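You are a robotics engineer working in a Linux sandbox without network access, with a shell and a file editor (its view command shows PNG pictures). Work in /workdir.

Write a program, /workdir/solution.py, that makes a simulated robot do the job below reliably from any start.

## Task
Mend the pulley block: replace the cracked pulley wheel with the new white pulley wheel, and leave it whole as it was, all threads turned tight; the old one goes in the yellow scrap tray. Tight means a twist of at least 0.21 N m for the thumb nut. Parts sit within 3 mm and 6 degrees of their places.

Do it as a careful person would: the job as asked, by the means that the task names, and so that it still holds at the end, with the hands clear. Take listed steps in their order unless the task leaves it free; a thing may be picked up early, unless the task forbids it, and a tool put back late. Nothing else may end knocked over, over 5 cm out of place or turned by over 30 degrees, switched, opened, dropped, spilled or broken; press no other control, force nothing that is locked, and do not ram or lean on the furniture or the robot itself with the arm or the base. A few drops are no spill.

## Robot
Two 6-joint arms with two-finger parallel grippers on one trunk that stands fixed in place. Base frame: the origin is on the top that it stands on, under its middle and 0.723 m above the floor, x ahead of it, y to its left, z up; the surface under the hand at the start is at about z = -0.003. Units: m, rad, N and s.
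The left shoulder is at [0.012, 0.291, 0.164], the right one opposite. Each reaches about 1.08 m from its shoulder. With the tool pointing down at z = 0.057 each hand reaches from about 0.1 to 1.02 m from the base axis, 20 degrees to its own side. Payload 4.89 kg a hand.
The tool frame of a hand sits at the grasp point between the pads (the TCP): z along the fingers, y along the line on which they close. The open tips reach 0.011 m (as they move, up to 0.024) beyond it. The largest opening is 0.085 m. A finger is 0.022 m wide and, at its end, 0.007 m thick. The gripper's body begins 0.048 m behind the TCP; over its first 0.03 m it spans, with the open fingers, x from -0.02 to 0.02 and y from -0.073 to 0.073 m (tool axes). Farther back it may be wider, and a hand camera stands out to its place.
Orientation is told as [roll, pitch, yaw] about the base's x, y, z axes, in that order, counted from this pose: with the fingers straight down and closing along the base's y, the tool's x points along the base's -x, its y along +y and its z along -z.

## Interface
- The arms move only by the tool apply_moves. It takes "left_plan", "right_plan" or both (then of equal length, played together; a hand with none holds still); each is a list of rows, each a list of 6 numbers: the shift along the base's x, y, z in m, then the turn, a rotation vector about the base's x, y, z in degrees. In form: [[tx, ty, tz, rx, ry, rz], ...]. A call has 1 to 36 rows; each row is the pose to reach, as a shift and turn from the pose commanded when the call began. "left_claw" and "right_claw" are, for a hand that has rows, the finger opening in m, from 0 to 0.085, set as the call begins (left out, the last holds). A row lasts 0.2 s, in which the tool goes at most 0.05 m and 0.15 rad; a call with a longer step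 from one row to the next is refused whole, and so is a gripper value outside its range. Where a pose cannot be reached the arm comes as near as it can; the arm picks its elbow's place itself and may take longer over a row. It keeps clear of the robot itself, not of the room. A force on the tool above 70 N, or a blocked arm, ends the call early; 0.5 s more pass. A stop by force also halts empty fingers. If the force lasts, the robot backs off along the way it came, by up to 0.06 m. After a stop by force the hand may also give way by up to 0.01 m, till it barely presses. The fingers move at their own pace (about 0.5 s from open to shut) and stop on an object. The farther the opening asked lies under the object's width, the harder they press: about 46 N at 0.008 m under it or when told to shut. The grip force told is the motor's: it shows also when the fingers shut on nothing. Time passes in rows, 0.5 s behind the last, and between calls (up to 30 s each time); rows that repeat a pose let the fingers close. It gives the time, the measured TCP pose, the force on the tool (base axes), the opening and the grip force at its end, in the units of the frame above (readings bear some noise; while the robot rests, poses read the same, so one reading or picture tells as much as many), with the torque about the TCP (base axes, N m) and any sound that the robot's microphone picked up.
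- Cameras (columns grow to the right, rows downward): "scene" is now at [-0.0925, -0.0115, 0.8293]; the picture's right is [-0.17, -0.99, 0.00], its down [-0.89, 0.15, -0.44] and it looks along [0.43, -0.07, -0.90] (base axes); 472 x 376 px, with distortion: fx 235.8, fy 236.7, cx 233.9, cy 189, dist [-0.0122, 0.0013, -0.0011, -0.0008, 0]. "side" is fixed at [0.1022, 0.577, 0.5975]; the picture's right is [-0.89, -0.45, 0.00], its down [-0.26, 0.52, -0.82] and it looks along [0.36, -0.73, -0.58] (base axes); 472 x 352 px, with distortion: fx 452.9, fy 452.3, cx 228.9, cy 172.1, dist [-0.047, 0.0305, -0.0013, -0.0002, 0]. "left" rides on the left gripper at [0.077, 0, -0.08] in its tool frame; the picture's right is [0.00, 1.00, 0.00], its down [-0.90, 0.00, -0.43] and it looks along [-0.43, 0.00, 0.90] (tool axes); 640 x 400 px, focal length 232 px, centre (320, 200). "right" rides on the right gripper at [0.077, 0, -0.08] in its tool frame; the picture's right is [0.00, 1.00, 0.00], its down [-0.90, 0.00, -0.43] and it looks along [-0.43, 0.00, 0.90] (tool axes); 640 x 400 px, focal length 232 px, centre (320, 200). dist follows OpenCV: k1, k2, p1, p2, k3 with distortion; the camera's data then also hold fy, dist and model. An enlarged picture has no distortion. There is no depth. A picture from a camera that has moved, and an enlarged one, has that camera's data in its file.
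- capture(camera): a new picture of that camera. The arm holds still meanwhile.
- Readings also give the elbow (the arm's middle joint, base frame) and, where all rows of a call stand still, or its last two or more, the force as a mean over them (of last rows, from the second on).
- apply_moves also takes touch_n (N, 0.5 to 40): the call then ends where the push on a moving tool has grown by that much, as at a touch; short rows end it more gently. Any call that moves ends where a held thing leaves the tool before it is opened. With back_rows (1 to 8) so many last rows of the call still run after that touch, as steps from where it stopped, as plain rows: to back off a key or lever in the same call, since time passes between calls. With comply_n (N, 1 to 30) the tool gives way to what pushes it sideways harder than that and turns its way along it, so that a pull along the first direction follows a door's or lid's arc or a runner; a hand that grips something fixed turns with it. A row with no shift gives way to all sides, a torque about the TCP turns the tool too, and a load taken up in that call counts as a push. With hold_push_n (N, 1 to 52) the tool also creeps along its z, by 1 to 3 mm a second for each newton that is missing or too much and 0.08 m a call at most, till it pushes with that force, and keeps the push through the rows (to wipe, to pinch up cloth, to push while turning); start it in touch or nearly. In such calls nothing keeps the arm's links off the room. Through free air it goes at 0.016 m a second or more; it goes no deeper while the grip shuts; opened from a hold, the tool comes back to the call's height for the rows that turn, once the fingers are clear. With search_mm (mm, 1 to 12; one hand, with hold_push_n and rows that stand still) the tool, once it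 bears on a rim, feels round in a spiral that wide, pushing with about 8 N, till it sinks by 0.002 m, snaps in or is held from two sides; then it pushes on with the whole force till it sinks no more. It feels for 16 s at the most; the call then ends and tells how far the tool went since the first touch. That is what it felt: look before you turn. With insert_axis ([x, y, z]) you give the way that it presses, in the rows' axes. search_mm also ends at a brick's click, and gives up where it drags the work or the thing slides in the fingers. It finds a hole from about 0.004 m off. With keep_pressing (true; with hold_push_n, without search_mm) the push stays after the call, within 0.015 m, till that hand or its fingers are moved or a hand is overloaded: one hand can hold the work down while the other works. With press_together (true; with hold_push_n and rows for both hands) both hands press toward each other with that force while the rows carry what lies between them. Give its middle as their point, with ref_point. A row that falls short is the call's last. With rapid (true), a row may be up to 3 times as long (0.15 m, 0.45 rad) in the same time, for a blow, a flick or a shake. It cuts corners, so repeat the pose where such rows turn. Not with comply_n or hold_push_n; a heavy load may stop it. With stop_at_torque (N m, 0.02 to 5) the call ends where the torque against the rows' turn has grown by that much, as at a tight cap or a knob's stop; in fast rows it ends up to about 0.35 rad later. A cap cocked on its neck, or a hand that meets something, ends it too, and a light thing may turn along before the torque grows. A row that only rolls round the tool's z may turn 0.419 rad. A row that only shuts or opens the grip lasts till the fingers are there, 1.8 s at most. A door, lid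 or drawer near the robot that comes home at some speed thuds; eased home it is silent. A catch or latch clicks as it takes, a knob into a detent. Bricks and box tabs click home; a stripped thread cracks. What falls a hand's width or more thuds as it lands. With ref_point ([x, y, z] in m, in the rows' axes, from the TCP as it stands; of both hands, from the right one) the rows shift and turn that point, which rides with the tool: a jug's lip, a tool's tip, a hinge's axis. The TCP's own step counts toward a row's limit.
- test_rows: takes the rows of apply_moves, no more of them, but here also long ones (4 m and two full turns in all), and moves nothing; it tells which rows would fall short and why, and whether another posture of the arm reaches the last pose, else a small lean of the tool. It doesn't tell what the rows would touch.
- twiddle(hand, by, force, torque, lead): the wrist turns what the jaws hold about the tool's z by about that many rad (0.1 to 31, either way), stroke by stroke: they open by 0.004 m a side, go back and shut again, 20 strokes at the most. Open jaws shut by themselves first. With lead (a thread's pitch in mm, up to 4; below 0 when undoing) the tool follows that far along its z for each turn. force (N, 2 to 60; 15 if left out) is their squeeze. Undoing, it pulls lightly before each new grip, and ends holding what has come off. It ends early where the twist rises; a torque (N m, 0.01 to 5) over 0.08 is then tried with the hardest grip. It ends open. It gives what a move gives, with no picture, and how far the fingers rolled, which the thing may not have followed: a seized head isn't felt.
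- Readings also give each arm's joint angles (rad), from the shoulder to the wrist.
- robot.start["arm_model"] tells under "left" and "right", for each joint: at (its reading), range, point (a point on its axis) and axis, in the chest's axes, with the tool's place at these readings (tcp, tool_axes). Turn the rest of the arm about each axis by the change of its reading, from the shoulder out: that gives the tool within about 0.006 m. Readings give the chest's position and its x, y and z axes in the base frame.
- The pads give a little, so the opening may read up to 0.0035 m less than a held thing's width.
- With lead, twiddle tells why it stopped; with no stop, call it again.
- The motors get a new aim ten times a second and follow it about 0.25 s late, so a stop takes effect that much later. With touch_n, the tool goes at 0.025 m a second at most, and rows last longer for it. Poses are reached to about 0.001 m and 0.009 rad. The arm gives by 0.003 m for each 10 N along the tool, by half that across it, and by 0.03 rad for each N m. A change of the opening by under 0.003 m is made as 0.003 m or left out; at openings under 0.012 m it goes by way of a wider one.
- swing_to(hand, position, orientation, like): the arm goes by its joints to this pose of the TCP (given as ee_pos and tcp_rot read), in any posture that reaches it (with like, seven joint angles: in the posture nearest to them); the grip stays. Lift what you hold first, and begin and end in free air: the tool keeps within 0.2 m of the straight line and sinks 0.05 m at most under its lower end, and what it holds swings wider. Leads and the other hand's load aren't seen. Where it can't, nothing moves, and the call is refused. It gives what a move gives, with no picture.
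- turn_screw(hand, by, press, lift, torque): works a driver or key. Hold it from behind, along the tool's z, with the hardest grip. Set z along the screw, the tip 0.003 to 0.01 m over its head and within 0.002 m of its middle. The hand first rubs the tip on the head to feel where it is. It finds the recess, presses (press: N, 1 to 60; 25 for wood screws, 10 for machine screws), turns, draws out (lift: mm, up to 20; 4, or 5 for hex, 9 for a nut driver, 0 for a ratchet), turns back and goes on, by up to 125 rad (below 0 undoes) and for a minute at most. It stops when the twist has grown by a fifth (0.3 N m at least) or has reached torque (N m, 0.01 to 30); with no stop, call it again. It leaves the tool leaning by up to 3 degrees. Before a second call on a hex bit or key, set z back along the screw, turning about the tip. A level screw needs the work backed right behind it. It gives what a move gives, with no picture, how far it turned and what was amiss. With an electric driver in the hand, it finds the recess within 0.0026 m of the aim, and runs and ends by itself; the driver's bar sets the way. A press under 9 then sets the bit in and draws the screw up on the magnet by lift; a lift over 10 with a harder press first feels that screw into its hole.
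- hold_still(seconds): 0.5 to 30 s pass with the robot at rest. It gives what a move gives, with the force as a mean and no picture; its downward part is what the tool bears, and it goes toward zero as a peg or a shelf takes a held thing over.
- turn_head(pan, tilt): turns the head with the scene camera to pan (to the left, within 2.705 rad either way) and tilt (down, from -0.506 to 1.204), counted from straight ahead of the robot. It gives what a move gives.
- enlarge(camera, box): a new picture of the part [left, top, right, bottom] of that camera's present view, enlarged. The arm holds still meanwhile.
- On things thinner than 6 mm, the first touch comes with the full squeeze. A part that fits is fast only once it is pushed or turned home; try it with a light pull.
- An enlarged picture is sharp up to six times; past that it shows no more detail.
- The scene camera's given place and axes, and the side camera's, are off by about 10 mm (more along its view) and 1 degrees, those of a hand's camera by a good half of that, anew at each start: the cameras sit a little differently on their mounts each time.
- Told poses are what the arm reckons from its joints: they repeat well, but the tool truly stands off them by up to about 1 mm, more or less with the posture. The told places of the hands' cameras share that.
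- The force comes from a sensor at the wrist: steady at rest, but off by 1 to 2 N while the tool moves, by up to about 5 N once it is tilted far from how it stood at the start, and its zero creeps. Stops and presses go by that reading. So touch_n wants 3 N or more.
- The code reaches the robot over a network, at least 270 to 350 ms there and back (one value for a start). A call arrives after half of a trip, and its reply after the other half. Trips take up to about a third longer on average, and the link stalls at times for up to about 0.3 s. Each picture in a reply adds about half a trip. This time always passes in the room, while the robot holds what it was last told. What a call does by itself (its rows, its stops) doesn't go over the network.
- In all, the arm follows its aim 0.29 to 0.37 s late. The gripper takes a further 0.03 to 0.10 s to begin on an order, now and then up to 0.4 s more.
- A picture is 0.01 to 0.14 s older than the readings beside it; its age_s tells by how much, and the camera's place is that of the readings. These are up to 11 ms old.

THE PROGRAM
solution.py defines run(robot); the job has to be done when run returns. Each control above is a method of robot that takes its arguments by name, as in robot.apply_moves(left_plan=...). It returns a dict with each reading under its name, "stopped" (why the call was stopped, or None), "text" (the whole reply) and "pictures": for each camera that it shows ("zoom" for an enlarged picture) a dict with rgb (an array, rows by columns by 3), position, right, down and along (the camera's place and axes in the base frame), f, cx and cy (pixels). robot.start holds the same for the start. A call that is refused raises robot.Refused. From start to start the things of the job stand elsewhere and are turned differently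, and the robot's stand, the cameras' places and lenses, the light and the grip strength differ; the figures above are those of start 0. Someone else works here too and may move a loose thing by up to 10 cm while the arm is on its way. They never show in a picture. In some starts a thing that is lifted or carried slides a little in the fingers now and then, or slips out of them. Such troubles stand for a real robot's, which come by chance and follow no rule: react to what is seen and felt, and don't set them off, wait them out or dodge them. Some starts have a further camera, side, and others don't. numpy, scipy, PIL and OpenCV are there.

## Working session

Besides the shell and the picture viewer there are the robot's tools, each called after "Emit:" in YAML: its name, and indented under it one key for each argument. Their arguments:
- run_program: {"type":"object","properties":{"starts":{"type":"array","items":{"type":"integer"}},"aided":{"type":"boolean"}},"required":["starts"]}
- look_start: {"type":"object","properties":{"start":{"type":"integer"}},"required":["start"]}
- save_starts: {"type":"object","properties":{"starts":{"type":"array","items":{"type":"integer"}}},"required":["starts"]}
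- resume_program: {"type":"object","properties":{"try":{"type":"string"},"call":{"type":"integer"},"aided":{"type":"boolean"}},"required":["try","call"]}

Start 0 reads:
time_s: 0.0
left_ee_pos: [0.553, 0.0939, 0.2598]
left_tcp_rot: [0.0, 0.0, 0.0]
left_force: [0.0, 0.1, 0.3]
left_moment: [-0.02, 0.0, 0.0]
left_grip_width: 0.0853
left_grasp_force: 0.1
left_joint angles: [0.356, 0.216, 0.0, 1.553, 1.77, 1.571, 0.356]
left_elbow: [0.143, 0.3819, 0.5792]
right_ee_pos: [0.4963, -0.3483, 0.2782]
right_tcp_rot: [0.0, 0.0, -0.002]
right_force: [-0.2, -0.3, 0.0]
right_moment: [0.04, -0.03, 0.0]
right_grip_width: 0.0853
right_grasp_force: 0.1
right_joint angles: [-0.145, -0.155, 0.0, 1.888, 1.735, 1.571, -0.143]
right_elbow: [-0.0041, -0.4038, 0.5839]
chest position: [0.0, 0.0001, 0.164]
chest axes: [[1.0, -0.0002, 0.0], [0.0002, 1.0, 0.0], [0.0, 0.0, 1.0]]
head pan, tilt: [-0.169, 1.119]
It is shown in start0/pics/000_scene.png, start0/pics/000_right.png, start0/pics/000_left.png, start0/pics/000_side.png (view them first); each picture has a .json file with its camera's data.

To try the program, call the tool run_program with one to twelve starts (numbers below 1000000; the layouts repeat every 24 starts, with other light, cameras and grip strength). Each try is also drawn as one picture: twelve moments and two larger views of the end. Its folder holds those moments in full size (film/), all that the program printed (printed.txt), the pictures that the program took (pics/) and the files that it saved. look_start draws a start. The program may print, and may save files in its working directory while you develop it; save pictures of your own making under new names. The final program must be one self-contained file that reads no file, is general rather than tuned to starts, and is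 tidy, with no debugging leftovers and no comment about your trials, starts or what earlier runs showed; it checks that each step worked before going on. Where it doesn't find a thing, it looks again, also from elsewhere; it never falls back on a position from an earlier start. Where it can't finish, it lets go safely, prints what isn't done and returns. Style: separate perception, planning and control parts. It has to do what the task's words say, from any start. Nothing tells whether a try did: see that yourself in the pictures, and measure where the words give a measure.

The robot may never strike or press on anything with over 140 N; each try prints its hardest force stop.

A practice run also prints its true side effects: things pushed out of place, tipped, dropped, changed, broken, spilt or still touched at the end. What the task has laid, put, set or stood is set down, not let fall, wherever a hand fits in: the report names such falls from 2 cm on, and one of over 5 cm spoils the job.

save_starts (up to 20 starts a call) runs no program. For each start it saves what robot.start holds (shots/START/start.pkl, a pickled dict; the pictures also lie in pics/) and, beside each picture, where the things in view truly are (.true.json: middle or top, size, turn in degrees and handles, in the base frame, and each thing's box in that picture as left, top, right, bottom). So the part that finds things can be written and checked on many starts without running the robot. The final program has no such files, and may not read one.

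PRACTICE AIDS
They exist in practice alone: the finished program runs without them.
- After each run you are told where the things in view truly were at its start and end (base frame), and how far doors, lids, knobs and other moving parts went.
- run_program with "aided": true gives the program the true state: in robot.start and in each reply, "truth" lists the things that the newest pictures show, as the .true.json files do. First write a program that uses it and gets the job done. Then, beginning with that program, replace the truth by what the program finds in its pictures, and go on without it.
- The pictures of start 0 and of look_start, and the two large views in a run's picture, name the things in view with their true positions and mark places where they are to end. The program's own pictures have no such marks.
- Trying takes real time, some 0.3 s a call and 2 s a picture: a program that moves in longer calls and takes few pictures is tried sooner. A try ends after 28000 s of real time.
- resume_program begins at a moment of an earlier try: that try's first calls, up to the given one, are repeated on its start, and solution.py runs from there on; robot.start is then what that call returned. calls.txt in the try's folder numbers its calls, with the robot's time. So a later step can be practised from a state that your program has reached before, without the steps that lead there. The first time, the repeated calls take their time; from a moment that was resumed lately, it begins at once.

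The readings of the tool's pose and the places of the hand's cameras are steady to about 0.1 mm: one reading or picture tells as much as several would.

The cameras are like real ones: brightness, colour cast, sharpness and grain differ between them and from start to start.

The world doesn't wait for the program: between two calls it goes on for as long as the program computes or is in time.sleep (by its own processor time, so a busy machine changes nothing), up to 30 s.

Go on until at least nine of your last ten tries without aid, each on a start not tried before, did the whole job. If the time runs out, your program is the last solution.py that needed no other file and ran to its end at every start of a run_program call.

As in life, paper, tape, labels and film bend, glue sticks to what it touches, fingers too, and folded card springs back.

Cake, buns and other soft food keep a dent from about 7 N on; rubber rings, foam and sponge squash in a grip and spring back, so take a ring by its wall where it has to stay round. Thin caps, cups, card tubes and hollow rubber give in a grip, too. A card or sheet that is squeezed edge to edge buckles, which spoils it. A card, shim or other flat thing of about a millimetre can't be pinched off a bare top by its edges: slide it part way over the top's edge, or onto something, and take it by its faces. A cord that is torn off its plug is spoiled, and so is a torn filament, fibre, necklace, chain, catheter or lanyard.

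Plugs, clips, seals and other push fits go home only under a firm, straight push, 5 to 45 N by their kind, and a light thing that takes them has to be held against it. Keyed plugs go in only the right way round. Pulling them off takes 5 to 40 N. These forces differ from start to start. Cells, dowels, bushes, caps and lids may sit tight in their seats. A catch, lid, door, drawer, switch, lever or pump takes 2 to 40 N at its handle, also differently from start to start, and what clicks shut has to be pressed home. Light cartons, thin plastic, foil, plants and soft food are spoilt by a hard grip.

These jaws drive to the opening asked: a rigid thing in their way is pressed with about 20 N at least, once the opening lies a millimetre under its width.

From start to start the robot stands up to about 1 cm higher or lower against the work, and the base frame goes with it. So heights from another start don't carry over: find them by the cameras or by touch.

```bash
cd /workdir; ls -laR . | head -50; cat start0/pics/*.json; nproc; free -g
```

```text
.:
total 16
drwxr-xr-x  4 agent agent 4096 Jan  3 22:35 .
drwxr-xr-x 22 root  root  4096 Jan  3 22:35 ..
drwxr-xr-x  2 agent agent 4096 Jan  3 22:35 pics
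drwxr-xr-x  3 agent agent 4096 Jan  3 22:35 start0

./pics:
total 8
drwxr-xr-x 2 agent agent 4096 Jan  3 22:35 .
drwxr-xr-x 4 agent agent 4096 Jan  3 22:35 ..

./start0:
total 12
drwxr-xr-x 3 agent agent 4096 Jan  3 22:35 .
drwxr-xr-x 4 agent agent 4096 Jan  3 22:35 ..
drwxr-xr-x 2 agent agent 4096 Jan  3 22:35 pics

./start0/pics:
total 1272
drwxr-xr-x 2 agent agent   4096 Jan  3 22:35 .
drwxr-xr-x 3 agent agent   4096 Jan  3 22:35 ..
-rw-r--r-- 1 agent agent    195 Jan  1  1970 000_left.json
-rw-r--r-- 1 agent agent 397821 Jan  1  1970 000_left.png
-rw-r--r-- 1 agent agent    197 Jan  1  1970 000_right.json
-rw-r--r-- 1 agent agent 341045 Jan  1  1970 000_right.png
-rw-r--r-- 1 agent agent    280 Jan  1  1970 000_scene.json
-rw-r--r-- 1 agent agent 274155 Jan  1  1970 000_scene.png
-rw-r--r-- 1 agent agent    276 Jan  1  1970 000_side.json
-rw-r--r-- 1 agent agent 255863 Jan  1  1970 000_side.png
{"position": [0.4757, 0.093, 0.341], "right": [-0.0008, 1.0, -0.0005], "down": [0.9025, 0.0009, 0.4308], "along": [0.4308, -0.0001, -0.9025], "f": 232.3, "cx": 320.0, "cy": 200.0, "age_s": 0.039}{"position": [0.4195, -0.3486, 0.3575], "right": [0.0008, 1.0, 0.0002], "down": [0.9022, -0.0008, 0.4314], "along": [0.4314, -0.0001, -0.9022], "f": 232.3, "cx": 320.0, "cy": 200.0, "age_s": 0.052}{"position": [-0.0925, -0.0115, 0.8293], "right": [-0.168, -0.9858, 0.0], "down": [-0.8867, 0.1512, -0.4368], "along": [0.4306, -0.0734, -0.8995], "f": 235.8, "cx": 233.9, "cy": 189.0, "fy": 236.7, "dist": [-0.0122, 0.0013, -0.0011, -0.0008, 0], "model": "radial", "age_s": 0.043}{"position": [0.1022, 0.577, 0.5975], "right": [-0.8945, -0.4471, 0.0], "down": [-0.259, 0.5181, -0.8152], "along": [0.3644, -0.7292, -0.5792], "f": 452.9, "cx": 228.9, "cy": 172.1, "fy": 452.3, "dist": [-0.047, 0.0305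, -0.0013, -0.0002, 0], "model": "radial", "age_s": 0.067}2
               total        used        free      shared  buff/cache   available
Mem:               3           0           3           0           0           3
Swap:              0           0           0
```

View /workdir/start0/pics/000_scene.png

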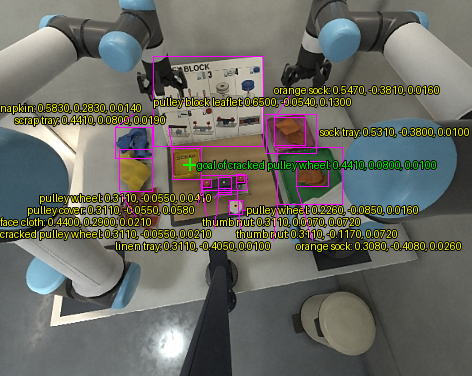

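View /workdir/start0/pics/000_right.png

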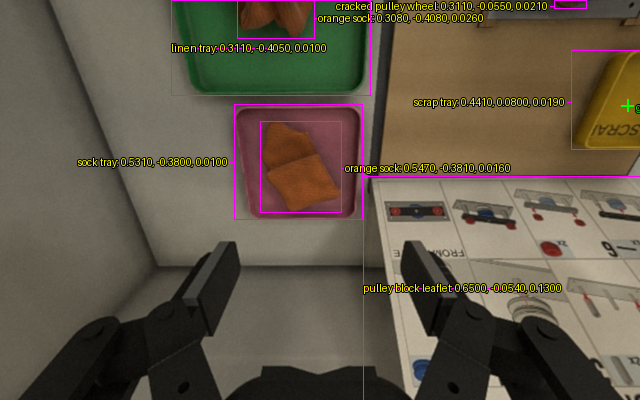

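View /workdir/start0/pics/000_left.png

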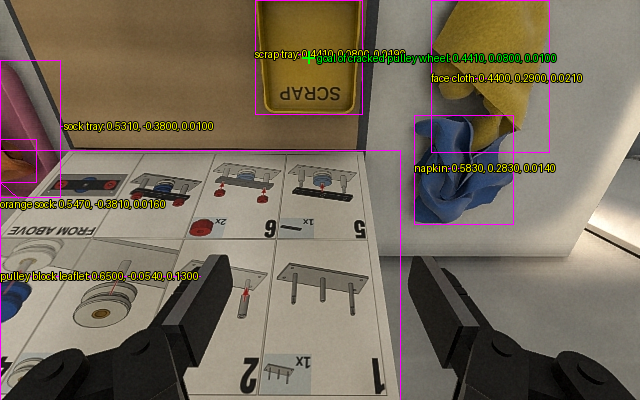

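View /workdir/start0/pics/000_side.png

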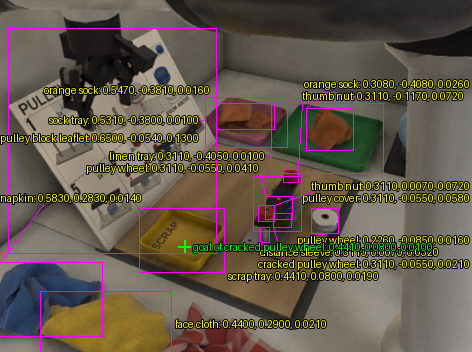

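Emit:
save_starts:
  starts: [0,1,2,3,4,5,6,7,8,9,10,11]

```text
shots/0: start.pkl, pics/000_scene.true.json, pics/000_right.true.json, pics/000_left.true.json, pics/000_side.true.json
shots/1: start.pkl, pics/000_scene.true.json, pics/000_right.true.json, pics/000_left.true.json, pics/000_side.true.json
shots/2: start.pkl, pics/000_scene.true.json, pics/000_right.true.json, pics/000_left.true.json, pics/000_side.true.json
shots/3: start.pkl, pics/000_scene.true.json, pics/000_right.true.json, pics/000_left.true.json, pics/000_side.true.json
shots/4: start.pkl, pics/000_scene.true.json, pics/000_right.true.json, pics/000_left.true.json, pics/000_side.true.json
shots/5: start.pkl, pics/000_scene.true.json, pics/000_right.true.json, pics/000_left.true.json, pics/000_side.true.json
shots/6: start.pkl, pics/000_scene.true.json, pics/000_right.true.json, pics/000_left.true.json, pics/000_side.true.json
shots/7: start.pkl, pics/000_scene.true.json, pics/000_right.true.json, pics/000_left.true.json, pics/000_side.true.json
shots/8: start.pkl, pics/000_scene.true.json, pics/000_right.true.json, pics/000_left.true.json, pics/000_side.true.json
shots/9: start.pkl, pics/000_scene.true.json, pics/000_right.true.json, pics/000_left.true.json, pics/000_side.true.json
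shots/10: start.pkl, pics/000_scene.true.json, pics/000_right.true.json, pics/000_left.true.json, pics/000_side.true.json
shots/11: start.pkl, pics/000_scene.true.json, pics/000_right.true.json, pics/000_left.true.json, pics/000_side.true.json
```

```bash
cd /workdir; ls -R shots/0; cat shots/0/pics/000_scene.true.json; echo; cat shots/0/pics/000_side.true.json; python3 -c "
import pickle
s=pickle.load(open('shots/0/start.pkl','rb'))
for k,v in s.items():
    if k=='pictures':
        for c,p in v.items(): print(c,{a:(b if a!='rgb' else b.shape) for a,b in p.items()})
    else: print(k,':',v)
"; python3 -V; pip list 2>/dev/null
```

```text
shots/0:
pics
start.pkl

shots/0/pics:
000_left.json
000_left.png
000_left.true.json
000_right.json
000_right.png
000_right.true.json
000_scene.json
000_scene.png
000_scene.true.json
000_side.json
000_side.png
000_side.true.json
{"time_s": 0.0, "things": [{"name": "pulley wheel", "centre": [0.226, -0.085, 0.016], "size": [0.05, 0.05, 0.02], "yaw": 133.0, "tilt": 0, "foot_top_z": [0.006, 0.026], "box": [229, 200, 242, 214]}, {"name": "pulley wheel", "centre": [0.311, -0.055, 0.041], "size": [0.05, 0.05, 0.02], "yaw": -90.0, "tilt": 0, "foot_top_z": [0.031, 0.051], "box": [218, 177, 231, 192]}, {"name": "pulley cover", "centre": [0.311, -0.055, 0.058], "size": [0.16, 0.032, 0.01], "yaw": -90.0, "tilt": 0, "foot_top_z": [0.053, 0.063], "box": [201, 175, 246, 190]}, {"name": "distance sleeve", "centre": [0.311, 0.007, 0.032], "size": [0.016, 0.016, 0.042], "yaw": -90.0, "tilt": 0, "foot_top_z": [0.011, 0.053]}, {"name": "thumb nut", "centre": [0.311, 0.007, 0.072], "size": [0.028, 0.028, 0.017], "yaw": -90.0, "tilt": 0, "foot_top_z": [0.063, 0.08], "box": [202, 179, 211, 187]}, {"name": "thumb nut", "centre": [0.311, -0.117, 0.072], "size":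 [0.028, 0.028, 0.017], "yaw": -90.0, "tilt": 0, "foot_top_z": [0.063, 0.08], "box": [236, 174, 244, 182]}, {"name": "cracked pulley wheel", "centre": [0.311, -0.055, 0.021], "size": [0.05, 0.05, 0.02], "yaw": -90.0, "tilt": 0, "foot_top_z": [0.011, 0.031], "box": [218, 188, 231, 194]}, {"name": "yellow scrap tray", "top": [0.441, 0.08, 0.01], "size": [0.1, 0.11], "yaw": -90.0}, {"name": "pulley block leaflet", "centre": [0.65, -0.054, 0.13], "size": [0.42, 0.193, 0.265], "yaw": -90.0, "tilt": 0, "foot_top_z": [-0.003, 0.263], "box": [153, 56, 263, 146]}, {"name": "orange sock", "centre": [0.547, -0.381, 0.016], "corners": [[0.464, -0.409, 0.007], [0.515, -0.443, 0.008], [0.602, -0.407, 0.016], [0.574, -0.317, 0.016]], "top_z": 0.039, "own_corners": [[0.464, -0.421, 0.007], [0.562, -0.406, 0.023], [0.544, -0.392, 0.003], [0.556, -0.337, 0.003]], "lies_open": 0.38, "neck": [0.553, -0.329, 0.027], "box": [274, 117, 305, 145]}, {"name": "scrap tray", "centre": [0.441, 0.08, 0.019], "size": [0.11, 0.12, 0.025], "yaw": -90.0, "tilt": 0, "foot_top_z": [0.006, 0.031], "box": [172, 148, 201, 179]}, {"name": "sock tray", "centre": [0.531, -0.38, 0.01], "size": [0.18, 0.18, 0.025], "yaw": -90.0, "tilt": 0, "foot_top_z": [-0.003, 0.022], "box": [266, 114, 316, 153]}, {"name": "napkin", "centre": [0.583, 0.283, 0.014], "corners": [[0.519, 0.327, 0.041], [0.52, 0.22, 0.008], [0.668, 0.25, 0.003], [0.635, 0.362, 0.004]], "top_z": 0.042, "own_corners": [[0.617, 0.254, 0.003], [0.521, 0.241, -0.002], [0.519, 0.327, 0.041], [0.624, 0.28, -0.002]], "lies_open": 0.25, "box": [115, 127, 152, 158]}, {"name": "orange sock", "centre": [0.308, -0.408, 0.026], "corners": [[0.266, -0.456, 0.006], [0.355, -0.441, 0.029], [0.359, -0.374, 0.012], [0.297, -0.345, 0.003]], "top_z": 0.088, "own_corners":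 [[0.276, -0.458, 0.007], [0.341, -0.371, 0.005], [0.305, -0.35, 0.003], [0.359, -0.374, 0.012]], "lies_open": 0.28, "neck": [0.334, -0.442, 0.029], "box": [296, 161, 328, 186]}, {"name": "face cloth", "centre": [0.44, 0.29, 0.021], "corners": [[0.346, 0.275, 0.013], [0.427, 0.227, 0.003], [0.55, 0.298, 0.013], [0.521, 0.346, 0.027]], "top_z": 0.049, "own_corners": [[0.461, 0.238, 0.026], [0.406, 0.287, 0.0], [0.427, 0.227, 0.003], [0.546, 0.301, 0.0]], "lies_open": 0.24, "box": [119, 149, 152, 191]}, {"name": "linen tray", "centre": [0.311, -0.405, 0.01], "size": [0.23, 0.23, 0.025], "yaw": -90.0, "tilt": 0, "foot_top_z": [-0.003, 0.022], "box": [277, 147, 342, 204]}]}
{"time_s": 0.0, "things": [{"name": "pulley wheel", "centre": [0.226, -0.085, 0.016], "size": [0.05, 0.05, 0.02], "yaw": 133.0, "tilt": 0, "foot_top_z": [0.006, 0.026], "box": [311, 208, 338, 233]}, {"name": "pulley wheel", "centre": [0.311, -0.055, 0.041], "size": [0.05, 0.05, 0.02], "yaw": -90.0, "tilt": 0, "foot_top_z": [0.031, 0.051], "box": [265, 196, 292, 219]}, {"name": "pulley cover", "centre": [0.311, -0.055, 0.058], "size": [0.16, 0.032, 0.01], "yaw": -90.0, "tilt": 0, "foot_top_z": [0.053, 0.063], "box": [253, 176, 301, 231]}, {"name": "distance sleeve", "centre": [0.311, 0.007, 0.032], "size": [0.016, 0.016, 0.042], "yaw": -90.0, "tilt": 0, "foot_top_z": [0.011, 0.053], "box": [260, 227, 269, 242]}, {"name": "thumb nut", "centre": [0.311, 0.007, 0.072], "size": [0.028, 0.028, 0.017], "yaw": -90.0, "tilt": 0, "foot_top_z": [0.063, 0.08], "box": [258, 205, 274, 221]}, {"name": "thumb nut", "centre": [0.311, -0.117, 0.072], "size": [0.028, 0.028, 0.017], "yaw": -90.0, "tilt": 0, "foot_top_z": [0.063, 0.08], "box": [283, 169, 298, 182]}, {"name": "cracked pulley wheel", "centre": [0.311, -0.055, 0.021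], "size": [0.05, 0.05, 0.02], "yaw": -90.0, "tilt": 0, "foot_top_z": [0.011, 0.031], "box": [273, 213, 291, 227]}, {"name": "yellow scrap tray", "top": [0.441, 0.08, 0.01], "size": [0.1, 0.11], "yaw": -90.0}, {"name": "pulley block leaflet", "centre": [0.65, -0.054, 0.13], "size": [0.42, 0.193, 0.265], "yaw": -90.0, "tilt": 0, "foot_top_z": [-0.003, 0.263], "box": [8, 28, 216, 253]}, {"name": "orange sock", "centre": [0.547, -0.381, 0.016], "corners": [[0.464, -0.409, 0.007], [0.515, -0.443, 0.008], [0.602, -0.407, 0.016], [0.574, -0.317, 0.016]], "top_z": 0.039, "own_corners": [[0.464, -0.421, 0.007], [0.562, -0.406, 0.023], [0.544, -0.392, 0.003], [0.556, -0.337, 0.003]], "lies_open": 0.38, "neck": [0.553, -0.329, 0.027], "box": [216, 103, 274, 129]}, {"name": "scrap tray", "centre": [0.441, 0.08, 0.019], "size": [0.11, 0.12, 0.025], "yaw": -90.0, "tilt": 0, "foot_top_z": [0.006, 0.031], "box": [139, 208, 224, 272]}, {"name": "sock tray", "centre": [0.531, -0.38, 0.01], "size": [0.18, 0.18, 0.025], "yaw": -90.0, "tilt": 0, "foot_top_z": [-0.003, 0.022], "box": [205, 97, 287, 147]}, {"name": "napkin", "centre": [0.583, 0.283, 0.014], "corners": [[0.519, 0.327, 0.041], [0.52, 0.22, 0.008], [0.668, 0.25, 0.003], [0.635, 0.362, 0.004]], "top_z": 0.042, "own_corners": [[0.617, 0.254, 0.003], [0.521, 0.241, -0.002], [0.519, 0.327, 0.041], [0.624, 0.28, -0.002]], "lies_open": 0.25, "box": [-16, 262, 102, 336]}, {"name": "orange sock", "centre": [0.308, -0.408, 0.026], "corners": [[0.266, -0.456, 0.006], [0.355, -0.441, 0.029], [0.359, -0.374, 0.012], [0.297, -0.345, 0.003]], "top_z": 0.088, "own_corners": [[0.276, -0.458, 0.007], [0.341, -0.371, 0.005], [0.305, -0.35, 0.003], [0.359, -0.374, 0.012]], "lies_open": 0.28, "neck": [0.334, -0.442, 0.029], "box": [306, 108, 353, 150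]}, {"name": "face cloth", "centre": [0.44, 0.29, 0.021], "corners": [[0.346, 0.275, 0.013], [0.427, 0.227, 0.003], [0.55, 0.298, 0.013], [0.521, 0.346, 0.027]], "top_z": 0.049, "own_corners": [[0.461, 0.238, 0.026], [0.406, 0.287, 0.0], [0.427, 0.227, 0.003], [0.546, 0.301, 0.0]], "lies_open": 0.24, "box": [40, 291, 171, 355]}, {"name": "linen tray", "centre": [0.311, -0.405, 0.01], "size": [0.23, 0.23, 0.025], "yaw": -90.0, "tilt": 0, "foot_top_z": [-0.003, 0.022], "box": [271, 103, 383, 173]}]}stopped : None
text : time_s: 0.0
left_ee_pos: [0.553, 0.0939, 0.2598]
left_tcp_rot: [0.0, 0.0, 0.0]
left_force: [0.0, 0.1, 0.3]
left_moment: [-0.02, 0.0, 0.0]
left_grip_width: 0.0853
left_grasp_force: 0.1
left_joint angles: [0.356, 0.216, 0.0, 1.553, 1.77, 1.571, 0.356]
left_elbow: [0.143, 0.3819, 0.5792]
right_ee_pos: [0.4963, -0.3483, 0.2782]
right_tcp_rot: [0.0, 0.0, -0.002]
right_force: [-0.2, -0.3, 0.0]
right_moment: [0.04, -0.03, 0.0]
right_grip_width: 0.0853
right_grasp_force: 0.1
right_joint angles: [-0.145, -0.155, 0.0, 1.888, 1.735, 1.571, -0.143]
right_elbow: [-0.0041, -0.4038, 0.5839]
chest position: [0.0, 0.0001, 0.164]
chest axes: [[1.0, -0.0002, 0.0], [0.0002, 1.0, 0.0], [0.0, 0.0, 1.0]]
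head pan, tilt: [-0.169, 1.119]
time_s : 0.0
left_ee_pos : [0.553, 0.0939, 0.2598]
left_tcp_rot : [0.0, 0.0, 0.0]
left_force : [0.0, 0.1, 0.3]
left_moment : [-0.02, 0.0, 0.0]
left_grip_width : 0.0853
left_grasp_force : 0.1
left_joint angles : [0.356, 0.216, 0.0, 1.553, 1.77, 1.571, 0.356]
left_elbow : [0.143, 0.3819, 0.5792]
right_ee_pos : [0.4963, -0.3483, 0.2782]
right_tcp_rot : [0.0, 0.0, -0.002]
right_force : [-0.2, -0.3, 0.0]
right_moment : [0.04, -0.03, 0.0]
right_grip_width : 0.0853
right_grasp_force : 0.1
right_joint angles : [-0.145, -0.155, 0.0, 1.888, 1.735, 1.571, -0.143]
right_elbow : [-0.0041, -0.4038, 0.5839]
chest position : [0.0, 0.0001, 0.164]
chest axes : [[1.0, -0.0002, 0.0], [0.0002, 1.0, 0.0], [0.0, 0.0, 1.0]]
head pan, tilt : [-0.169, 1.119]
scene {'position': array([-0.0925, -0.0115,  0.8293]), 'right': array([-0.168 , -0.9858,  0.    ]), 'down': array([-0.8867,  0.1512, -0.4368]), 'along': array([ 0.4306, -0.0734, -0.8995]), 'f': 235.8, 'cx': 233.9, 'cy': 189.0, 'fy': 236.7, 'dist': array([-0.0122,  0.0013, -0.0011, -0.0008,  0.    ]), 'model': 'radial', 'age_s': 0.043, 'rgb': (376, 472, 3)}
right {'position': array([ 0.4195, -0.3486,  0.3575]), 'right': array([8.e-04, 1.e+00, 2.e-04]), 'down': array([ 9.022e-01, -8.000e-04,  4.314e-01]), 'along': array([ 4.314e-01, -1.000e-04, -9.022e-01]), 'f': 232.3, 'cx': 320.0, 'cy': 200.0, 'age_s': 0.052, 'rgb': (400, 640, 3)}
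left {'position': array([0.4757, 0.093 , 0.341 ]), 'right': array([-8.e-04,  1.e+00, -5.e-04]), 'down': array([9.025e-01, 9.000e-04, 4.308e-01]), 'along': array([ 4.308e-01, -1.000e-04, -9.025e-01]), 'f': 232.3, 'cx': 320.0, 'cy': 200.0, 'age_s': 0.039, 'rgb': (400, 640, 3)}
side {'position': array([0.1022, 0.577 , 0.5975]), 'right': array([-0.8945, -0.4471,  0.    ]), 'down': array([-0.259 ,  0.5181, -0.8152]), 'along': array([ 0.3644, -0.7292, -0.5792]), 'f': 452.9, 'cx': 228.9, 'cy': 172.1, 'fy': 452.3, 'dist': array([-0.047 ,  0.0305, -0.0013, -0.0002,  0.    ]), 'model': 'radial', 'age_s': 0.067, 'rgb': (352, 472, 3)}
arm_model : {'left': {'at': [0.35552, 0.21642, 0.00017, 1.55264, 1.76907, 1.57045, 0.35535], 'range': [[-2.96706, 2.96706], [-1.65806, 1.95477], [0.0, 0.0], [0.03491, 2.86234], [-1.15192, 4.76475], [-2.96706, 2.96706], [-3.05433, 3.05433]], 'point': [[0.06, 0.42, 0.0], [0.012, 0.2906, 0.0], [0.012, 0.2906, 0.0], [0.1431, 0.3817, 0.4151], [0.5034, 0.2479, 0.3379], [0.4592, 0.1289, 0.3379], [0.553, 0.094, 0.2379]], 'axis': [[0.0, 0.0, -1.0], [0.348, 0.9375, 0.0], [0.0, 0.0, 0.0], [0.348, 0.9375, 0.0], [-0.348, -0.9375, 0.0], [0.9375, -0.348, -0.0001], [0.0002, 0.0003, 1.0]], 'slides': [False, False, False, False, False, False, False], 'tcp': [0.5529, 0.094, 0.0958], 'tool_axes': [[-1.0, 0.0002, 0.0002], [0.0002, 1.0, -0.0003], [-0.0002, -0.0003, -1.0]]}, 'right': {'at': [-0.14504, -0.15464, 0.0, 1.8888, 1.73468, 1.57062, -0.14329], 'range': [[-2.96706, 2.96706], [-1.65806, 1.95477], [0.0, 0.0], [0.03491, 2.86234], [-1.15192, 4.76475], [-2.96706, 2.96706], [-3.05433, 3.05433]], 'point': [[0.06, -0.42, 0.0], [0.08, -0.2835, 0.0], [0.08, -0.2835, 0.0], [-0.0038, -0.4036, 0.42], [0.3789, -0.4595, 0.3562], [0.3973, -0.3339, 0.3562], [0.4963, -0.3483, 0.2563]],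 'axis': [[0.0, 0.0, 1.0], [0.1446, 0.9895, 0.0], [0.0, 0.0, 0.0], [0.1446, 0.9895, 0.0], [-0.1446, -0.9895, 0.0], [-0.9895, 0.1446, -0.0005], [0.0005, 0.0, -1.0]], 'slides': [False, False, False, False, False, False, False], 'tcp': [0.4964, -0.3483, 0.1142], 'tool_axes': [[-1.0, 0.0018, -0.0005], [0.0018, 1.0, 0.0], [0.0005, 0.0, -1.0]]}}
Python 3.13.15
```

Emit:
save_starts:
  starts: [12,13,14,15,16,17,18,19,20,21,22,23]

```text
shots/12: start.pkl, pics/000_scene.true.json, pics/000_right.true.json, pics/000_left.true.json, pics/000_side.true.json
shots/13: start.pkl, pics/000_scene.true.json, pics/000_right.true.json, pics/000_left.true.json, pics/000_side.true.json
shots/14: start.pkl, pics/000_scene.true.json, pics/000_right.true.json, pics/000_left.true.json, pics/000_side.true.json
shots/15: start.pkl, pics/000_scene.true.json, pics/000_right.true.json, pics/000_left.true.json, pics/000_side.true.json
shots/16: start.pkl, pics/000_scene.true.json, pics/000_right.true.json, pics/000_left.true.json, pics/000_side.true.json
shots/17: start.pkl, pics/000_scene.true.json, pics/000_right.true.json, pics/000_left.true.json, pics/000_side.true.json
shots/18: start.pkl, pics/000_scene.true.json, pics/000_right.true.json, pics/000_left.true.json, pics/000_side.true.json
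shots/19: start.pkl, pics/000_scene.true.json, pics/000_right.true.json, pics/000_left.true.json, pics/000_side.true.json
shots/20: start.pkl, pics/000_scene.true.json, pics/000_right.true.json, pics/000_left.true.json, pics/000_side.true.json
shots/21: start.pkl, pics/000_scene.true.json, pics/000_right.true.json, pics/000_left.true.json, pics/000_side.true.json
shots/22: start.pkl, pics/000_scene.true.json, pics/000_right.true.json, pics/000_left.true.json, pics/000_side.true.json
shots/23: start.pkl, pics/000_scene.true.json, pics/000_right.true.json, pics/000_left.true.json, pics/000_side.true.json
```

```bash
cd /workdir; cat > summ.py <<'E'
import json,glob,pickle
for s in range(24):
    seen={}
    for f in sorted(glob.glob(f'shots/{s}/pics/*.true.json')):
        for t in json.load(open(f))['things']:
            seen[(t['name'],tuple(t.get('centre',t.get('top',[]))))]=t
    st=pickle.load(open(f'shots/{s}/start.pkl','rb'))
    print('== start',s,list(st['pictures']),st['left_ee_pos'],st['left_tcp_rot'],st['right_ee_pos'],st['right_tcp_rot'],st['head pan, tilt'],st['pictures']['scene']['position'],st['pictures']['scene']['rgb'].shape, st['pictures']['scene']['f'],st['pictures']['left']['f'])
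    oth=[]
    for (n,c),t in sorted(seen.items()):
        if any(w in n for w in ['pulley','nut','sleeve','scrap','washer','bush']):
            print('   ',n,c,t.get('size'),t.get('yaw'),t.get('foot_top_z'))
        else: oth.append(f"{n}{c[:2]}z{(t.get('foot_top_z') or [0,t.get('top_z')])[1]}")
    print('    other:','; '.join(oth))
E
python3 summ.py | head -150
```

```text
== start 0 ['scene', 'right', 'left', 'side'] [0.553, 0.0939, 0.2598] [0.0, 0.0, 0.0] [0.4963, -0.3483, 0.2782] [0.0, 0.0, -0.002] [-0.169, 1.119] [-0.0925 -0.0115  0.8293] (376, 472, 3) 235.8 232.3
    cracked pulley wheel (0.311, -0.055, 0.021) [0.05, 0.05, 0.02] -90.0 [0.011, 0.031]
    distance sleeve (0.311, 0.007, 0.032) [0.016, 0.016, 0.042] -90.0 [0.011, 0.053]
    pulley block leaflet (0.65, -0.054, 0.13) [0.42, 0.193, 0.265] -90.0 [-0.003, 0.263]
    pulley cover (0.311, -0.055, 0.058) [0.16, 0.032, 0.01] -90.0 [0.053, 0.063]
    pulley wheel (0.226, -0.085, 0.016) [0.05, 0.05, 0.02] 133.0 [0.006, 0.026]
    pulley wheel (0.311, -0.055, 0.041) [0.05, 0.05, 0.02] -90.0 [0.031, 0.051]
    scrap tray (0.441, 0.08, 0.019) [0.11, 0.12, 0.025] -90.0 [0.006, 0.031]
    thumb nut (0.311, -0.117, 0.072) [0.028, 0.028, 0.017] -90.0 [0.063, 0.08]
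    thumb nut (0.311, 0.007, 0.072) [0.028, 0.028, 0.017] -90.0 [0.063, 0.08]
    yellow scrap tray (0.441, 0.08, 0.01) [0.1, 0.11] -90.0 None
    other: face cloth(0.44, 0.29)z0.049; linen tray(0.311, -0.405)z0.022; napkin(0.583, 0.283)z0.042; orange sock(0.308, -0.408)z0.088; orange sock(0.547, -0.381)z0.039; sock tray(0.531, -0.38)z0.022
== start 1 ['scene', 'right', 'left', 'side'] [0.6245, 0.4294, 0.2928] [0.0, 0.0, 0.0] [0.5365, -0.1623, 0.3427] [0.002, 0.002, 0.002] [0.019, 1.051] [-0.0861  0.0014  0.8342] (376, 472, 3) 250.1 232.3
    cracked pulley wheel (0.322, 0.06, 0.02) [0.05, 0.05, 0.02] -92.0 [0.01, 0.03]
    distance sleeve (0.324, 0.122, 0.03) [0.016, 0.016, 0.042] -92.0 [0.009, 0.051]
    pulley block leaflet (0.661, 0.047, 0.128) [0.42, 0.193, 0.265] -92.0 [-0.004, 0.261]
    pulley cover (0.322, 0.06, 0.056) [0.16, 0.032, 0.01] -92.0 [0.051, 0.061]
    pulley wheel (0.322, 0.06, 0.04) [0.05, 0.05, 0.02] -92.0 [0.03, 0.05]
    pulley wheel (0.382, -0.113, 0.015) [0.05, 0.05, 0.02] -70.0 [0.005, 0.025]
    scrap tray (0.457, 0.19, 0.017) [0.11, 0.12, 0.025] -92.0 [0.005, 0.03]
    thumb nut (0.319, -0.002, 0.07) [0.028, 0.028, 0.017] -92.0 [0.061, 0.078]
    thumb nut (0.324, 0.122, 0.07) [0.028, 0.028, 0.017] -92.0 [0.061, 0.078]
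    yellow scrap tray (0.457, 0.19, 0.009) [0.1, 0.11] -92.0 None
    other: face cloth(0.464, 0.4)z0.047; napkin(0.607, 0.387)z0.04; orange sock(0.305, -0.293)z0.086; orange sock(0.545, -0.275)z0.037; sock tray(0.529, -0.273)z0.021; tea towel(0.307, 0.397)z0.051
== start 2 ['scene', 'right', 'left', 'side'] [0.5594, 0.0469, 0.3413] [0.0, 0.0, 0.0] [0.4231, -0.4234, 0.2952] [0.0, 0.0, 0.0] [-0.222, 1.11] [-0.0926 -0.0152  0.83  ] (376, 472, 3) 203.8 232.3
    cracked pulley wheel (0.283, -0.065, 0.017) [0.05, 0.05, 0.02] -89.0 [0.007, 0.027]
    distance sleeve (0.283, -0.003, 0.028) [0.016, 0.016, 0.042] -89.0 [0.007, 0.049]
    distance sleeve (0.284, -0.127, 0.028) [0.016, 0.016, 0.042] -89.0 [0.007, 0.049]
    pulley block leaflet (0.623, -0.062, 0.126) [0.42, 0.193, 0.265] -89.0 [-0.007, 0.259]
    pulley cover (0.283, -0.065, 0.054) [0.16, 0.032, 0.01] -89.0 [0.049, 0.059]
    pulley wheel (0.219, -0.234, 0.012) [0.05, 0.05, 0.02] 137.0 [0.002, 0.022]
    pulley wheel (0.283, -0.065, 0.037) [0.05, 0.05, 0.02] -89.0 [0.027, 0.047]
    scrap tray (0.412, 0.071, 0.015) [0.11, 0.12, 0.025] -89.0 [0.002, 0.027]
    thumb nut (0.283, -0.003, 0.068) [0.028, 0.028, 0.017] -89.0 [0.059, 0.076]
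    thumb nut (0.284, -0.127, 0.068) [0.028, 0.028, 0.017] -89.0 [0.059, 0.076]
    yellow scrap tray (0.412, 0.071, 0.006) [0.1, 0.11] -89.0 None
    other: linen tray(0.287, -0.415)z0.018; napkin(0.552, 0.275)z0.038; orange sock(0.284, -0.418)z0.084; orange sock(0.523, -0.389)z0.035; sock tray(0.506, -0.388)z0.018
== start 3 ['scene', 'right', 'left', 'side'] [0.5578, 0.0592, 0.3307] [0.0, 0.002, -0.002] [0.4403, -0.4344, 0.3489] [-0.002, 0.0, 0.0] [-0.246, 1.073] [-0.0901 -0.0175  0.8325] (376, 472, 3) 185.6 232.3
    cracked pulley wheel (0.299, -0.081, 0.015) [0.05, 0.05, 0.02] -95.0 [0.005, 0.025]
    distance sleeve (0.294, -0.142, 0.026) [0.016, 0.016, 0.042] -95.0 [0.005, 0.047]
    distance sleeve (0.303, -0.019, 0.026) [0.016, 0.016, 0.042] -95.0 [0.005, 0.047]
    pulley block leaflet (0.637, -0.108, 0.123) [0.42, 0.193, 0.265] -95.0 [-0.009, 0.256]
    pulley cover (0.299, -0.081, 0.052) [0.16, 0.032, 0.01] -95.0 [0.047, 0.057]
    pulley wheel (0.297, -0.263, 0.01) [0.05, 0.05, 0.02] -50.0 [0.0, 0.02]
    pulley wheel (0.299, -0.081, 0.035) [0.05, 0.05, 0.02] -95.0 [0.025, 0.045]
    scrap tray (0.439, 0.044, 0.012) [0.11, 0.12, 0.025] -95.0 [0.0, 0.025]
    thumb nut (0.294, -0.142, 0.065) [0.028, 0.028, 0.017] -95.0 [0.057, 0.074]
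    thumb nut (0.303, -0.019, 0.065) [0.028, 0.028, 0.017] -95.0 [0.057, 0.074]
    yellow scrap tray (0.439, 0.044, 0.004) [0.1, 0.11] -95.0 None
    other: face cloth(0.455, 0.253)z0.042; napkin(0.596, 0.235)z0.035; orange sock(0.268, -0.433)z0.081; orange sock(0.508, -0.425)z0.033; sock tray(0.492, -0.422)z0.016
== start 4 ['scene', 'right', 'left', 'side'] [0.5445, 0.1351, 0.2867] [0.0, 0.0, 0.0] [0.5133, -0.2257, 0.3358] [0.0, 0.0, 0.0] [0.096, 1.094] [-0.0899  0.0067  0.831 ] (376, 472, 3) 208.2 232.3
    cracked pulley wheel (0.319, -0.026, 0.022) [0.05, 0.05, 0.02] -88.0 [0.012, 0.032]
    distance sleeve (0.316, 0.036, 0.033) [0.016, 0.016, 0.042] -88.0 [0.012, 0.054]
    pulley block board (0.389, -0.023, 0.005) [0.4, 0.34, 0.015] -88.0 [-0.002, 0.013]
    pulley block leaflet (0.658, -0.012, 0.13) [0.42, 0.193, 0.265] -88.0 [-0.002, 0.263]
    pulley cover (0.319, -0.026, 0.059) [0.16, 0.032, 0.01] -88.0 [0.054, 0.064]
    pulley wheel (0.233, -0.046, 0.017) [0.05, 0.05, 0.02] 53.0 [0.007, 0.027]
    pulley wheel (0.319, -0.026, 0.042) [0.05, 0.05, 0.02] -88.0 [0.032, 0.052]
    scrap tray (0.443, 0.114, 0.019) [0.11, 0.12, 0.025] -88.0 [0.007, 0.032]
    thumb nut (0.316, 0.036, 0.072) [0.028, 0.028, 0.017] -88.0 [0.064, 0.081]
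    thumb nut (0.321, -0.088, 0.072) [0.028, 0.028, 0.017] -88.0 [0.064, 0.081]
    yellow scrap tray (0.443, 0.114, 0.011) [0.1, 0.11] -88.0 None
    other: face cloth(0.434, 0.324)z0.049; napkin(0.577, 0.323)z0.042; orange sock(0.33, -0.379)z0.088; orange sock(0.568, -0.342)z0.04; sock tray(0.551, -0.342)z0.023
== start 5 ['scene', 'right', 'left', 'side'] [0.5601, -0.028, 0.3264] [0.0, 0.001, 0.0] [0.3796, -0.5077, 0.3354] [-0.002, -0.002, -0.002] [-0.171, 1.124] [-0.093  -0.0115  0.8291] (376, 472, 3) 212.7 232.3
    cracked pulley wheel (0.253, -0.12, 0.02) [0.05, 0.05, 0.02] -90.0 [0.01, 0.03]
    distance sleeve (0.253, -0.182, 0.031) [0.016, 0.016, 0.042] -90.0 [0.01, 0.052]
    distance sleeve (0.253, -0.058, 0.031) [0.016, 0.016, 0.042] -90.0 [0.01, 0.052]
    pulley block leaflet (0.593, -0.118, 0.129) [0.42, 0.193, 0.265] -90.0 [-0.004, 0.262]
    pulley cover (0.253, -0.12, 0.057) [0.16, 0.032, 0.01] -90.0 [0.052, 0.062]
    pulley wheel (0.178, -0.303, 0.015) [0.05, 0.05, 0.02] -131.0 [0.005, 0.025]
    pulley wheel (0.253, -0.12, 0.04) [0.05, 0.05, 0.02] -90.0 [0.03, 0.05]
    scrap tray (0.382, 0.016, 0.018) [0.11, 0.12, 0.025] -90.0 [0.005, 0.03]
    thumb nut (0.253, -0.182, 0.071) [0.028, 0.028, 0.017] -90.0 [0.062, 0.079]
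    thumb nut (0.253, -0.058, 0.071) [0.028, 0.028, 0.017] -90.0 [0.062, 0.079]
    yellow scrap tray (0.382, 0.016, 0.009) [0.1, 0.11] -90.0 None
    other: linen tray(0.255, -0.47)z0.021; napkin(0.523, 0.219)z0.041; orange sock(0.252, -0.473)z0.087; orange sock(0.491, -0.445)z0.038; sock tray(0.475, -0.444)z0.021
== start 6 ['scene', 'right', 'left', 'side'] [0.616, 0.2802, 0.3138] [0.0, 0.0, 0.0] [0.5175, -0.2169, 0.2788] [0.0, 0.0, 0.0] [-0.298, 1.096] [-0.0928 -0.0207  0.831 ] (376, 472, 3) 199.0 232.3
    cracked pulley wheel (0.312, 0.033, 0.02) [0.05, 0.05, 0.02] -88.0 [0.01, 0.03]
    distance sleeve (0.31, 0.095, 0.031) [0.016, 0.016, 0.042] -88.0 [0.01, 0.052]
    pulley block leaflet (0.652, 0.047, 0.129) [0.42, 0.193, 0.265] -88.0 [-0.004, 0.262]
    pulley cover (0.312, 0.033, 0.057) [0.16, 0.032, 0.01] -88.0 [0.052, 0.062]
    pulley wheel (0.237, -0.057, 0.015) [0.05, 0.05, 0.02] -161.0 [0.005, 0.025]
    pulley wheel (0.312, 0.033, 0.04) [0.05, 0.05, 0.02] -88.0 [0.03, 0.05]
    scrap tray (0.436, 0.173, 0.018) [0.11, 0.12, 0.025] -88.0 [0.005, 0.03]
    thumb nut (0.31, 0.095, 0.071) [0.028, 0.028, 0.017] -88.0 [0.062, 0.079]
    thumb nut (0.315, -0.029, 0.071) [0.028, 0.028, 0.017] -88.0 [0.062, 0.079]
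    yellow scrap tray (0.436, 0.173, 0.009) [0.1, 0.11] -88.0 None
    other: face cloth(0.427, 0.383)z0.048; linen tray(0.326, -0.317)z0.021; napkin(0.57, 0.382)z0.041; orange sock(0.324, -0.32)z0.087; orange sock(0.562, -0.283)z0.038; sock tray(0.545, -0.283)z0.021
== start 7 ['scene', 'right', 'left', 'side'] [0.5572, 0.0719, 0.3506] [0.0, -0.002, 0.0] [0.5903, -0.5188, 0.2576] [0.0, 0.0, 0.0] [0.052, 0.962] [-0.0794  0.0042  0.8412] (376, 472, 3) 246.9 232.3
    cracked pulley wheel (0.28, -0.094, 0.02) [0.05, 0.05, 0.02] -92.0 [0.01, 0.03]
    distance sleeve (0.278, -0.156, 0.031) [0.016, 0.016, 0.042] -92.0 [0.01, 0.052]
    distance sleeve (0.282, -0.032, 0.031) [0.016, 0.016, 0.042] -92.0 [0.01, 0.052]
    pulley block leaflet (0.619, -0.106, 0.128) [0.42, 0.193, 0.265] -92.0 [-0.004, 0.261]
    pulley cover (0.28, -0.094, 0.057) [0.16, 0.032, 0.01] -92.0 [0.052, 0.062]
    pulley wheel (0.2, -0.085, 0.015) [0.05, 0.05, 0.02] 9.0 [0.005, 0.025]
    pulley wheel (0.28, -0.094, 0.04) [0.05, 0.05, 0.02] -92.0 [0.03, 0.05]
    scrap tray (0.414, 0.036, 0.017) [0.11, 0.12, 0.025] -92.0 [0.005, 0.03]
    thumb nut (0.278, -0.156, 0.07) [0.028, 0.028, 0.017] -92.0 [0.062, 0.079]
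    thumb nut (0.282, -0.032, 0.07) [0.028, 0.028, 0.017] -92.0 [0.062, 0.079]
    yellow scrap tray (0.414, 0.036, 0.009) [0.1, 0.11] -92.0 None
    other: face cloth(0.421, 0.246)z0.047; napkin(0.563, 0.234)z0.04; orange sock(0.265, -0.447)z0.086; orange sock(0.505, -0.428)z0.038; sock tray(0.488, -0.426)z0.021
== start 8 ['scene', 'right', 'left', 'side'] [0.5551, 0.086, 0.3503] [-0.002, 0.0, 0.002] [0.5668, -0.4678, 0.3413] [0.0, 0.0, 0.0] [-0.361, 1.002] [-0.0874 -0.0275  0.8379] (376, 472, 3) 187.8 232.3
    cracked pulley wheel (0.284, -0.058, 0.022) [0.05, 0.05, 0.02] -86.0 [0.012, 0.032]
    distance sleeve (0.279, 0.004, 0.033) [0.016, 0.016, 0.042] -86.0 [0.012, 0.054]
    pulley block board (0.353, -0.053, 0.005) [0.4, 0.34, 0.015] -86.0 [-0.002, 0.013]
    pulley block leaflet (0.622, -0.034, 0.13) [0.42, 0.193, 0.265] -86.0 [-0.002, 0.263]
    pulley cover (0.284, -0.058, 0.059) [0.16, 0.032, 0.01] -86.0 [0.054, 0.064]
    pulley wheel (0.284, -0.058, 0.042) [0.05, 0.05, 0.02] -86.0 [0.032, 0.052]
    pulley wheel (0.374, -0.201, 0.017) [0.05, 0.05, 0.02] 86.0 [0.007, 0.027]
    scrap tray (0.404, 0.086, 0.019) [0.11, 0.12, 0.025] -86.0 [0.007, 0.032]
    thumb nut (0.279, 0.004, 0.072) [0.028, 0.028, 0.017] -86.0 [0.064, 0.081]
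    thumb nut (0.288, -0.12, 0.072) [0.028, 0.028, 0.017] -86.0 [0.064, 0.081]
    yellow scrap tray (0.404, 0.086, 0.011) [0.1, 0.11] -86.0 None
    other: face cloth(0.388, 0.295)z0.049; napkin(0.531, 0.298)z0.042; orange sock(0.306, -0.411)z0.088; orange sock(0.543, -0.367)z0.04; sock tray(0.526, -0.367)z0.023
== start 9 ['scene', 'right', 'left', 'side'] [0.5787, 0.3159, 0.29] [0.0, 0.0, 0.0] [0.5277, -0.1907, 0.3527] [0.0, 0.0, 0.0] [0.34, 0.913] [-0.0808  0.028   0.8451] (376, 472, 3) 194.4 232.3
    cracked pulley wheel (0.283, 0.072, 0.021) [0.05, 0.05, 0.02] -94.0 [0.011, 0.031]
    distance sleeve (0.279, 0.01, 0.032) [0.016, 0.016, 0.042] -94.0 [0.011, 0.053]
    distance sleeve (0.288, 0.134, 0.032) [0.016, 0.016, 0.042] -94.0 [0.011, 0.053]
    pulley block leaflet (0.622, 0.047, 0.13) [0.42, 0.193, 0.265] -94.0 [-0.003, 0.262]
    pulley cover (0.283, 0.072, 0.058) [0.16, 0.032, 0.01] -94.0 [0.053, 0.063]
    pulley wheel (0.283, 0.072, 0.041) [0.05, 0.05, 0.02] -94.0 [0.031, 0.051]
    pulley wheel (0.358, -0.103, 0.016) [0.05, 0.05, 0.02] -60.0 [0.006, 0.026]
    scrap tray (0.423, 0.197, 0.019) [0.11, 0.12, 0.025] -94.0 [0.006, 0.031]
    thumb nut (0.279, 0.01, 0.071) [0.028, 0.028, 0.017] -94.0 [0.063, 0.08]
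    thumb nut (0.288, 0.134, 0.071) [0.028, 0.028, 0.017] -94.0 [0.063, 0.08]
    yellow scrap tray (0.423, 0.197, 0.01) [0.1, 0.11] -94.0 None
    other: face cloth(0.437, 0.407)z0.048; napkin(0.579, 0.389)z0.041; orange sock(0.495, -0.271)z0.039; sock tray(0.479, -0.268)z0.022; tea towel(0.28, 0.409)z0.053
== start 10 ['scene', 'right', 'left', 'side'] [0.4739, 0.0308, 0.2871] [0.0, 0.0, 0.0] [0.5161, -0.4544, 0.2974] [0.0, -0.002, 0.0] [-0.213, 1.035] [-0.0866 -0.0159  0.8355] (376, 472, 3) 207.1 232.3
    cracked pulley wheel (0.313, -0.06, 0.016) [0.05, 0.05, 0.02] -90.0 [0.006, 0.026]
    distance sleeve (0.313, -0.122, 0.026) [0.016, 0.016, 0.042] -90.0 [0.005, 0.047]
    distance sleeve (0.313, 0.002, 0.026) [0.016, 0.016, 0.042] -90.0 [0.005, 0.047]
    pulley block board (0.383, -0.06, -0.001) [0.4, 0.34, 0.015] -90.0 [-0.008, 0.007]
    pulley block leaflet (0.653, -0.06, 0.124) [0.42, 0.193, 0.265] -90.0 [-0.008, 0.257]
    pulley cover (0.313, -0.06, 0.052) [0.16, 0.032, 0.01] -90.0 [0.047, 0.057]
    pulley plate (0.313, -0.06, 0.036) [0.18, 0.07, 0.071] -90.0 [0.001, 0.072]
    pulley wheel (0.27, -0.211, 0.011) [0.05, 0.05, 0.02] -66.0 [0.001, 0.021]
    pulley wheel (0.313, -0.06, 0.036) [0.05, 0.05, 0.02] -90.0 [0.026, 0.046]
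    scrap tray (0.443, 0.075, 0.013) [0.11, 0.12, 0.025] -90.0 [0.001, 0.026]
    thumb nut (0.313, -0.122, 0.066) [0.028, 0.028, 0.017] -90.0 [0.057, 0.074]
    thumb nut (0.313, 0.002, 0.066) [0.028, 0.028, 0.017] -90.0 [0.057, 0.074]
    yellow scrap tray (0.443, 0.075, 0.005) [0.1, 0.11] -90.0 None
    other: orange sock(0.311, -0.414)z0.082; orange sock(0.55, -0.386)z0.033; sock tray(0.534, -0.385)z0.017
== start 11 ['scene', 'right', 'left', 'side'] [0.5366, 0.1642, 0.2535] [0.0, 0.0, 0.0] [0.6032, -0.2785, 0.2791] [0.002, 0.003, -0.001] [0.298, 1.073] [-0.091   0.0212  0.8326] (376, 472, 3) 229.3 232.3
    cracked pulley wheel (0.326, 0.007, 0.015) [0.05, 0.05, 0.02] -96.0 [0.005, 0.025]
    distance sleeve (0.319, -0.055, 0.026) [0.016, 0.016, 0.042] -96.0 [0.005, 0.047]
    distance sleeve (0.333, 0.069, 0.026) [0.016, 0.016, 0.042] -96.0 [0.005, 0.047]
    pulley block board (0.396, -0.001, -0.001) [0.4, 0.34, 0.015] -96.0 [-0.009, 0.006]
    pulley block leaflet (0.664, -0.031, 0.124) [0.42, 0.193, 0.265] -96.0 [-0.009, 0.257]
    pulley cover (0.326, 0.007, 0.052) [0.16, 0.032, 0.01] -96.0 [0.047, 0.057]
    pulley wheel (0.326, 0.007, 0.035) [0.05, 0.05, 0.02] -96.0 [0.025, 0.045]Traceback (most recent call last):
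  File "/workdir/summ.py", line 12, in <module>
    print('   ',n,c,t.get('size'),t.get('yaw'),t.get('foot_top_z'))
    ~~~~~^^^^^^^^^^^^^^^^^^^^^^^^^^^^^^^^^^^^^^^^^^^^^^^^^^^^^^^^^^
BrokenPipeError: [Errno 32] Broken pipe
```

```bash
cd /workdir; python3 -c "
from PIL import Image
for k in range(2):
    M=Image.new('RGB',(472*4,376*3))
    for i in range(12):
        M.paste(Image.open(f'shots/{i+12*k}/pics/000_scene.png'),(472*(i%4),376*(i//4)))
    M.save(f'pics/m{k}.png')
"
```

```text
(no output)
```

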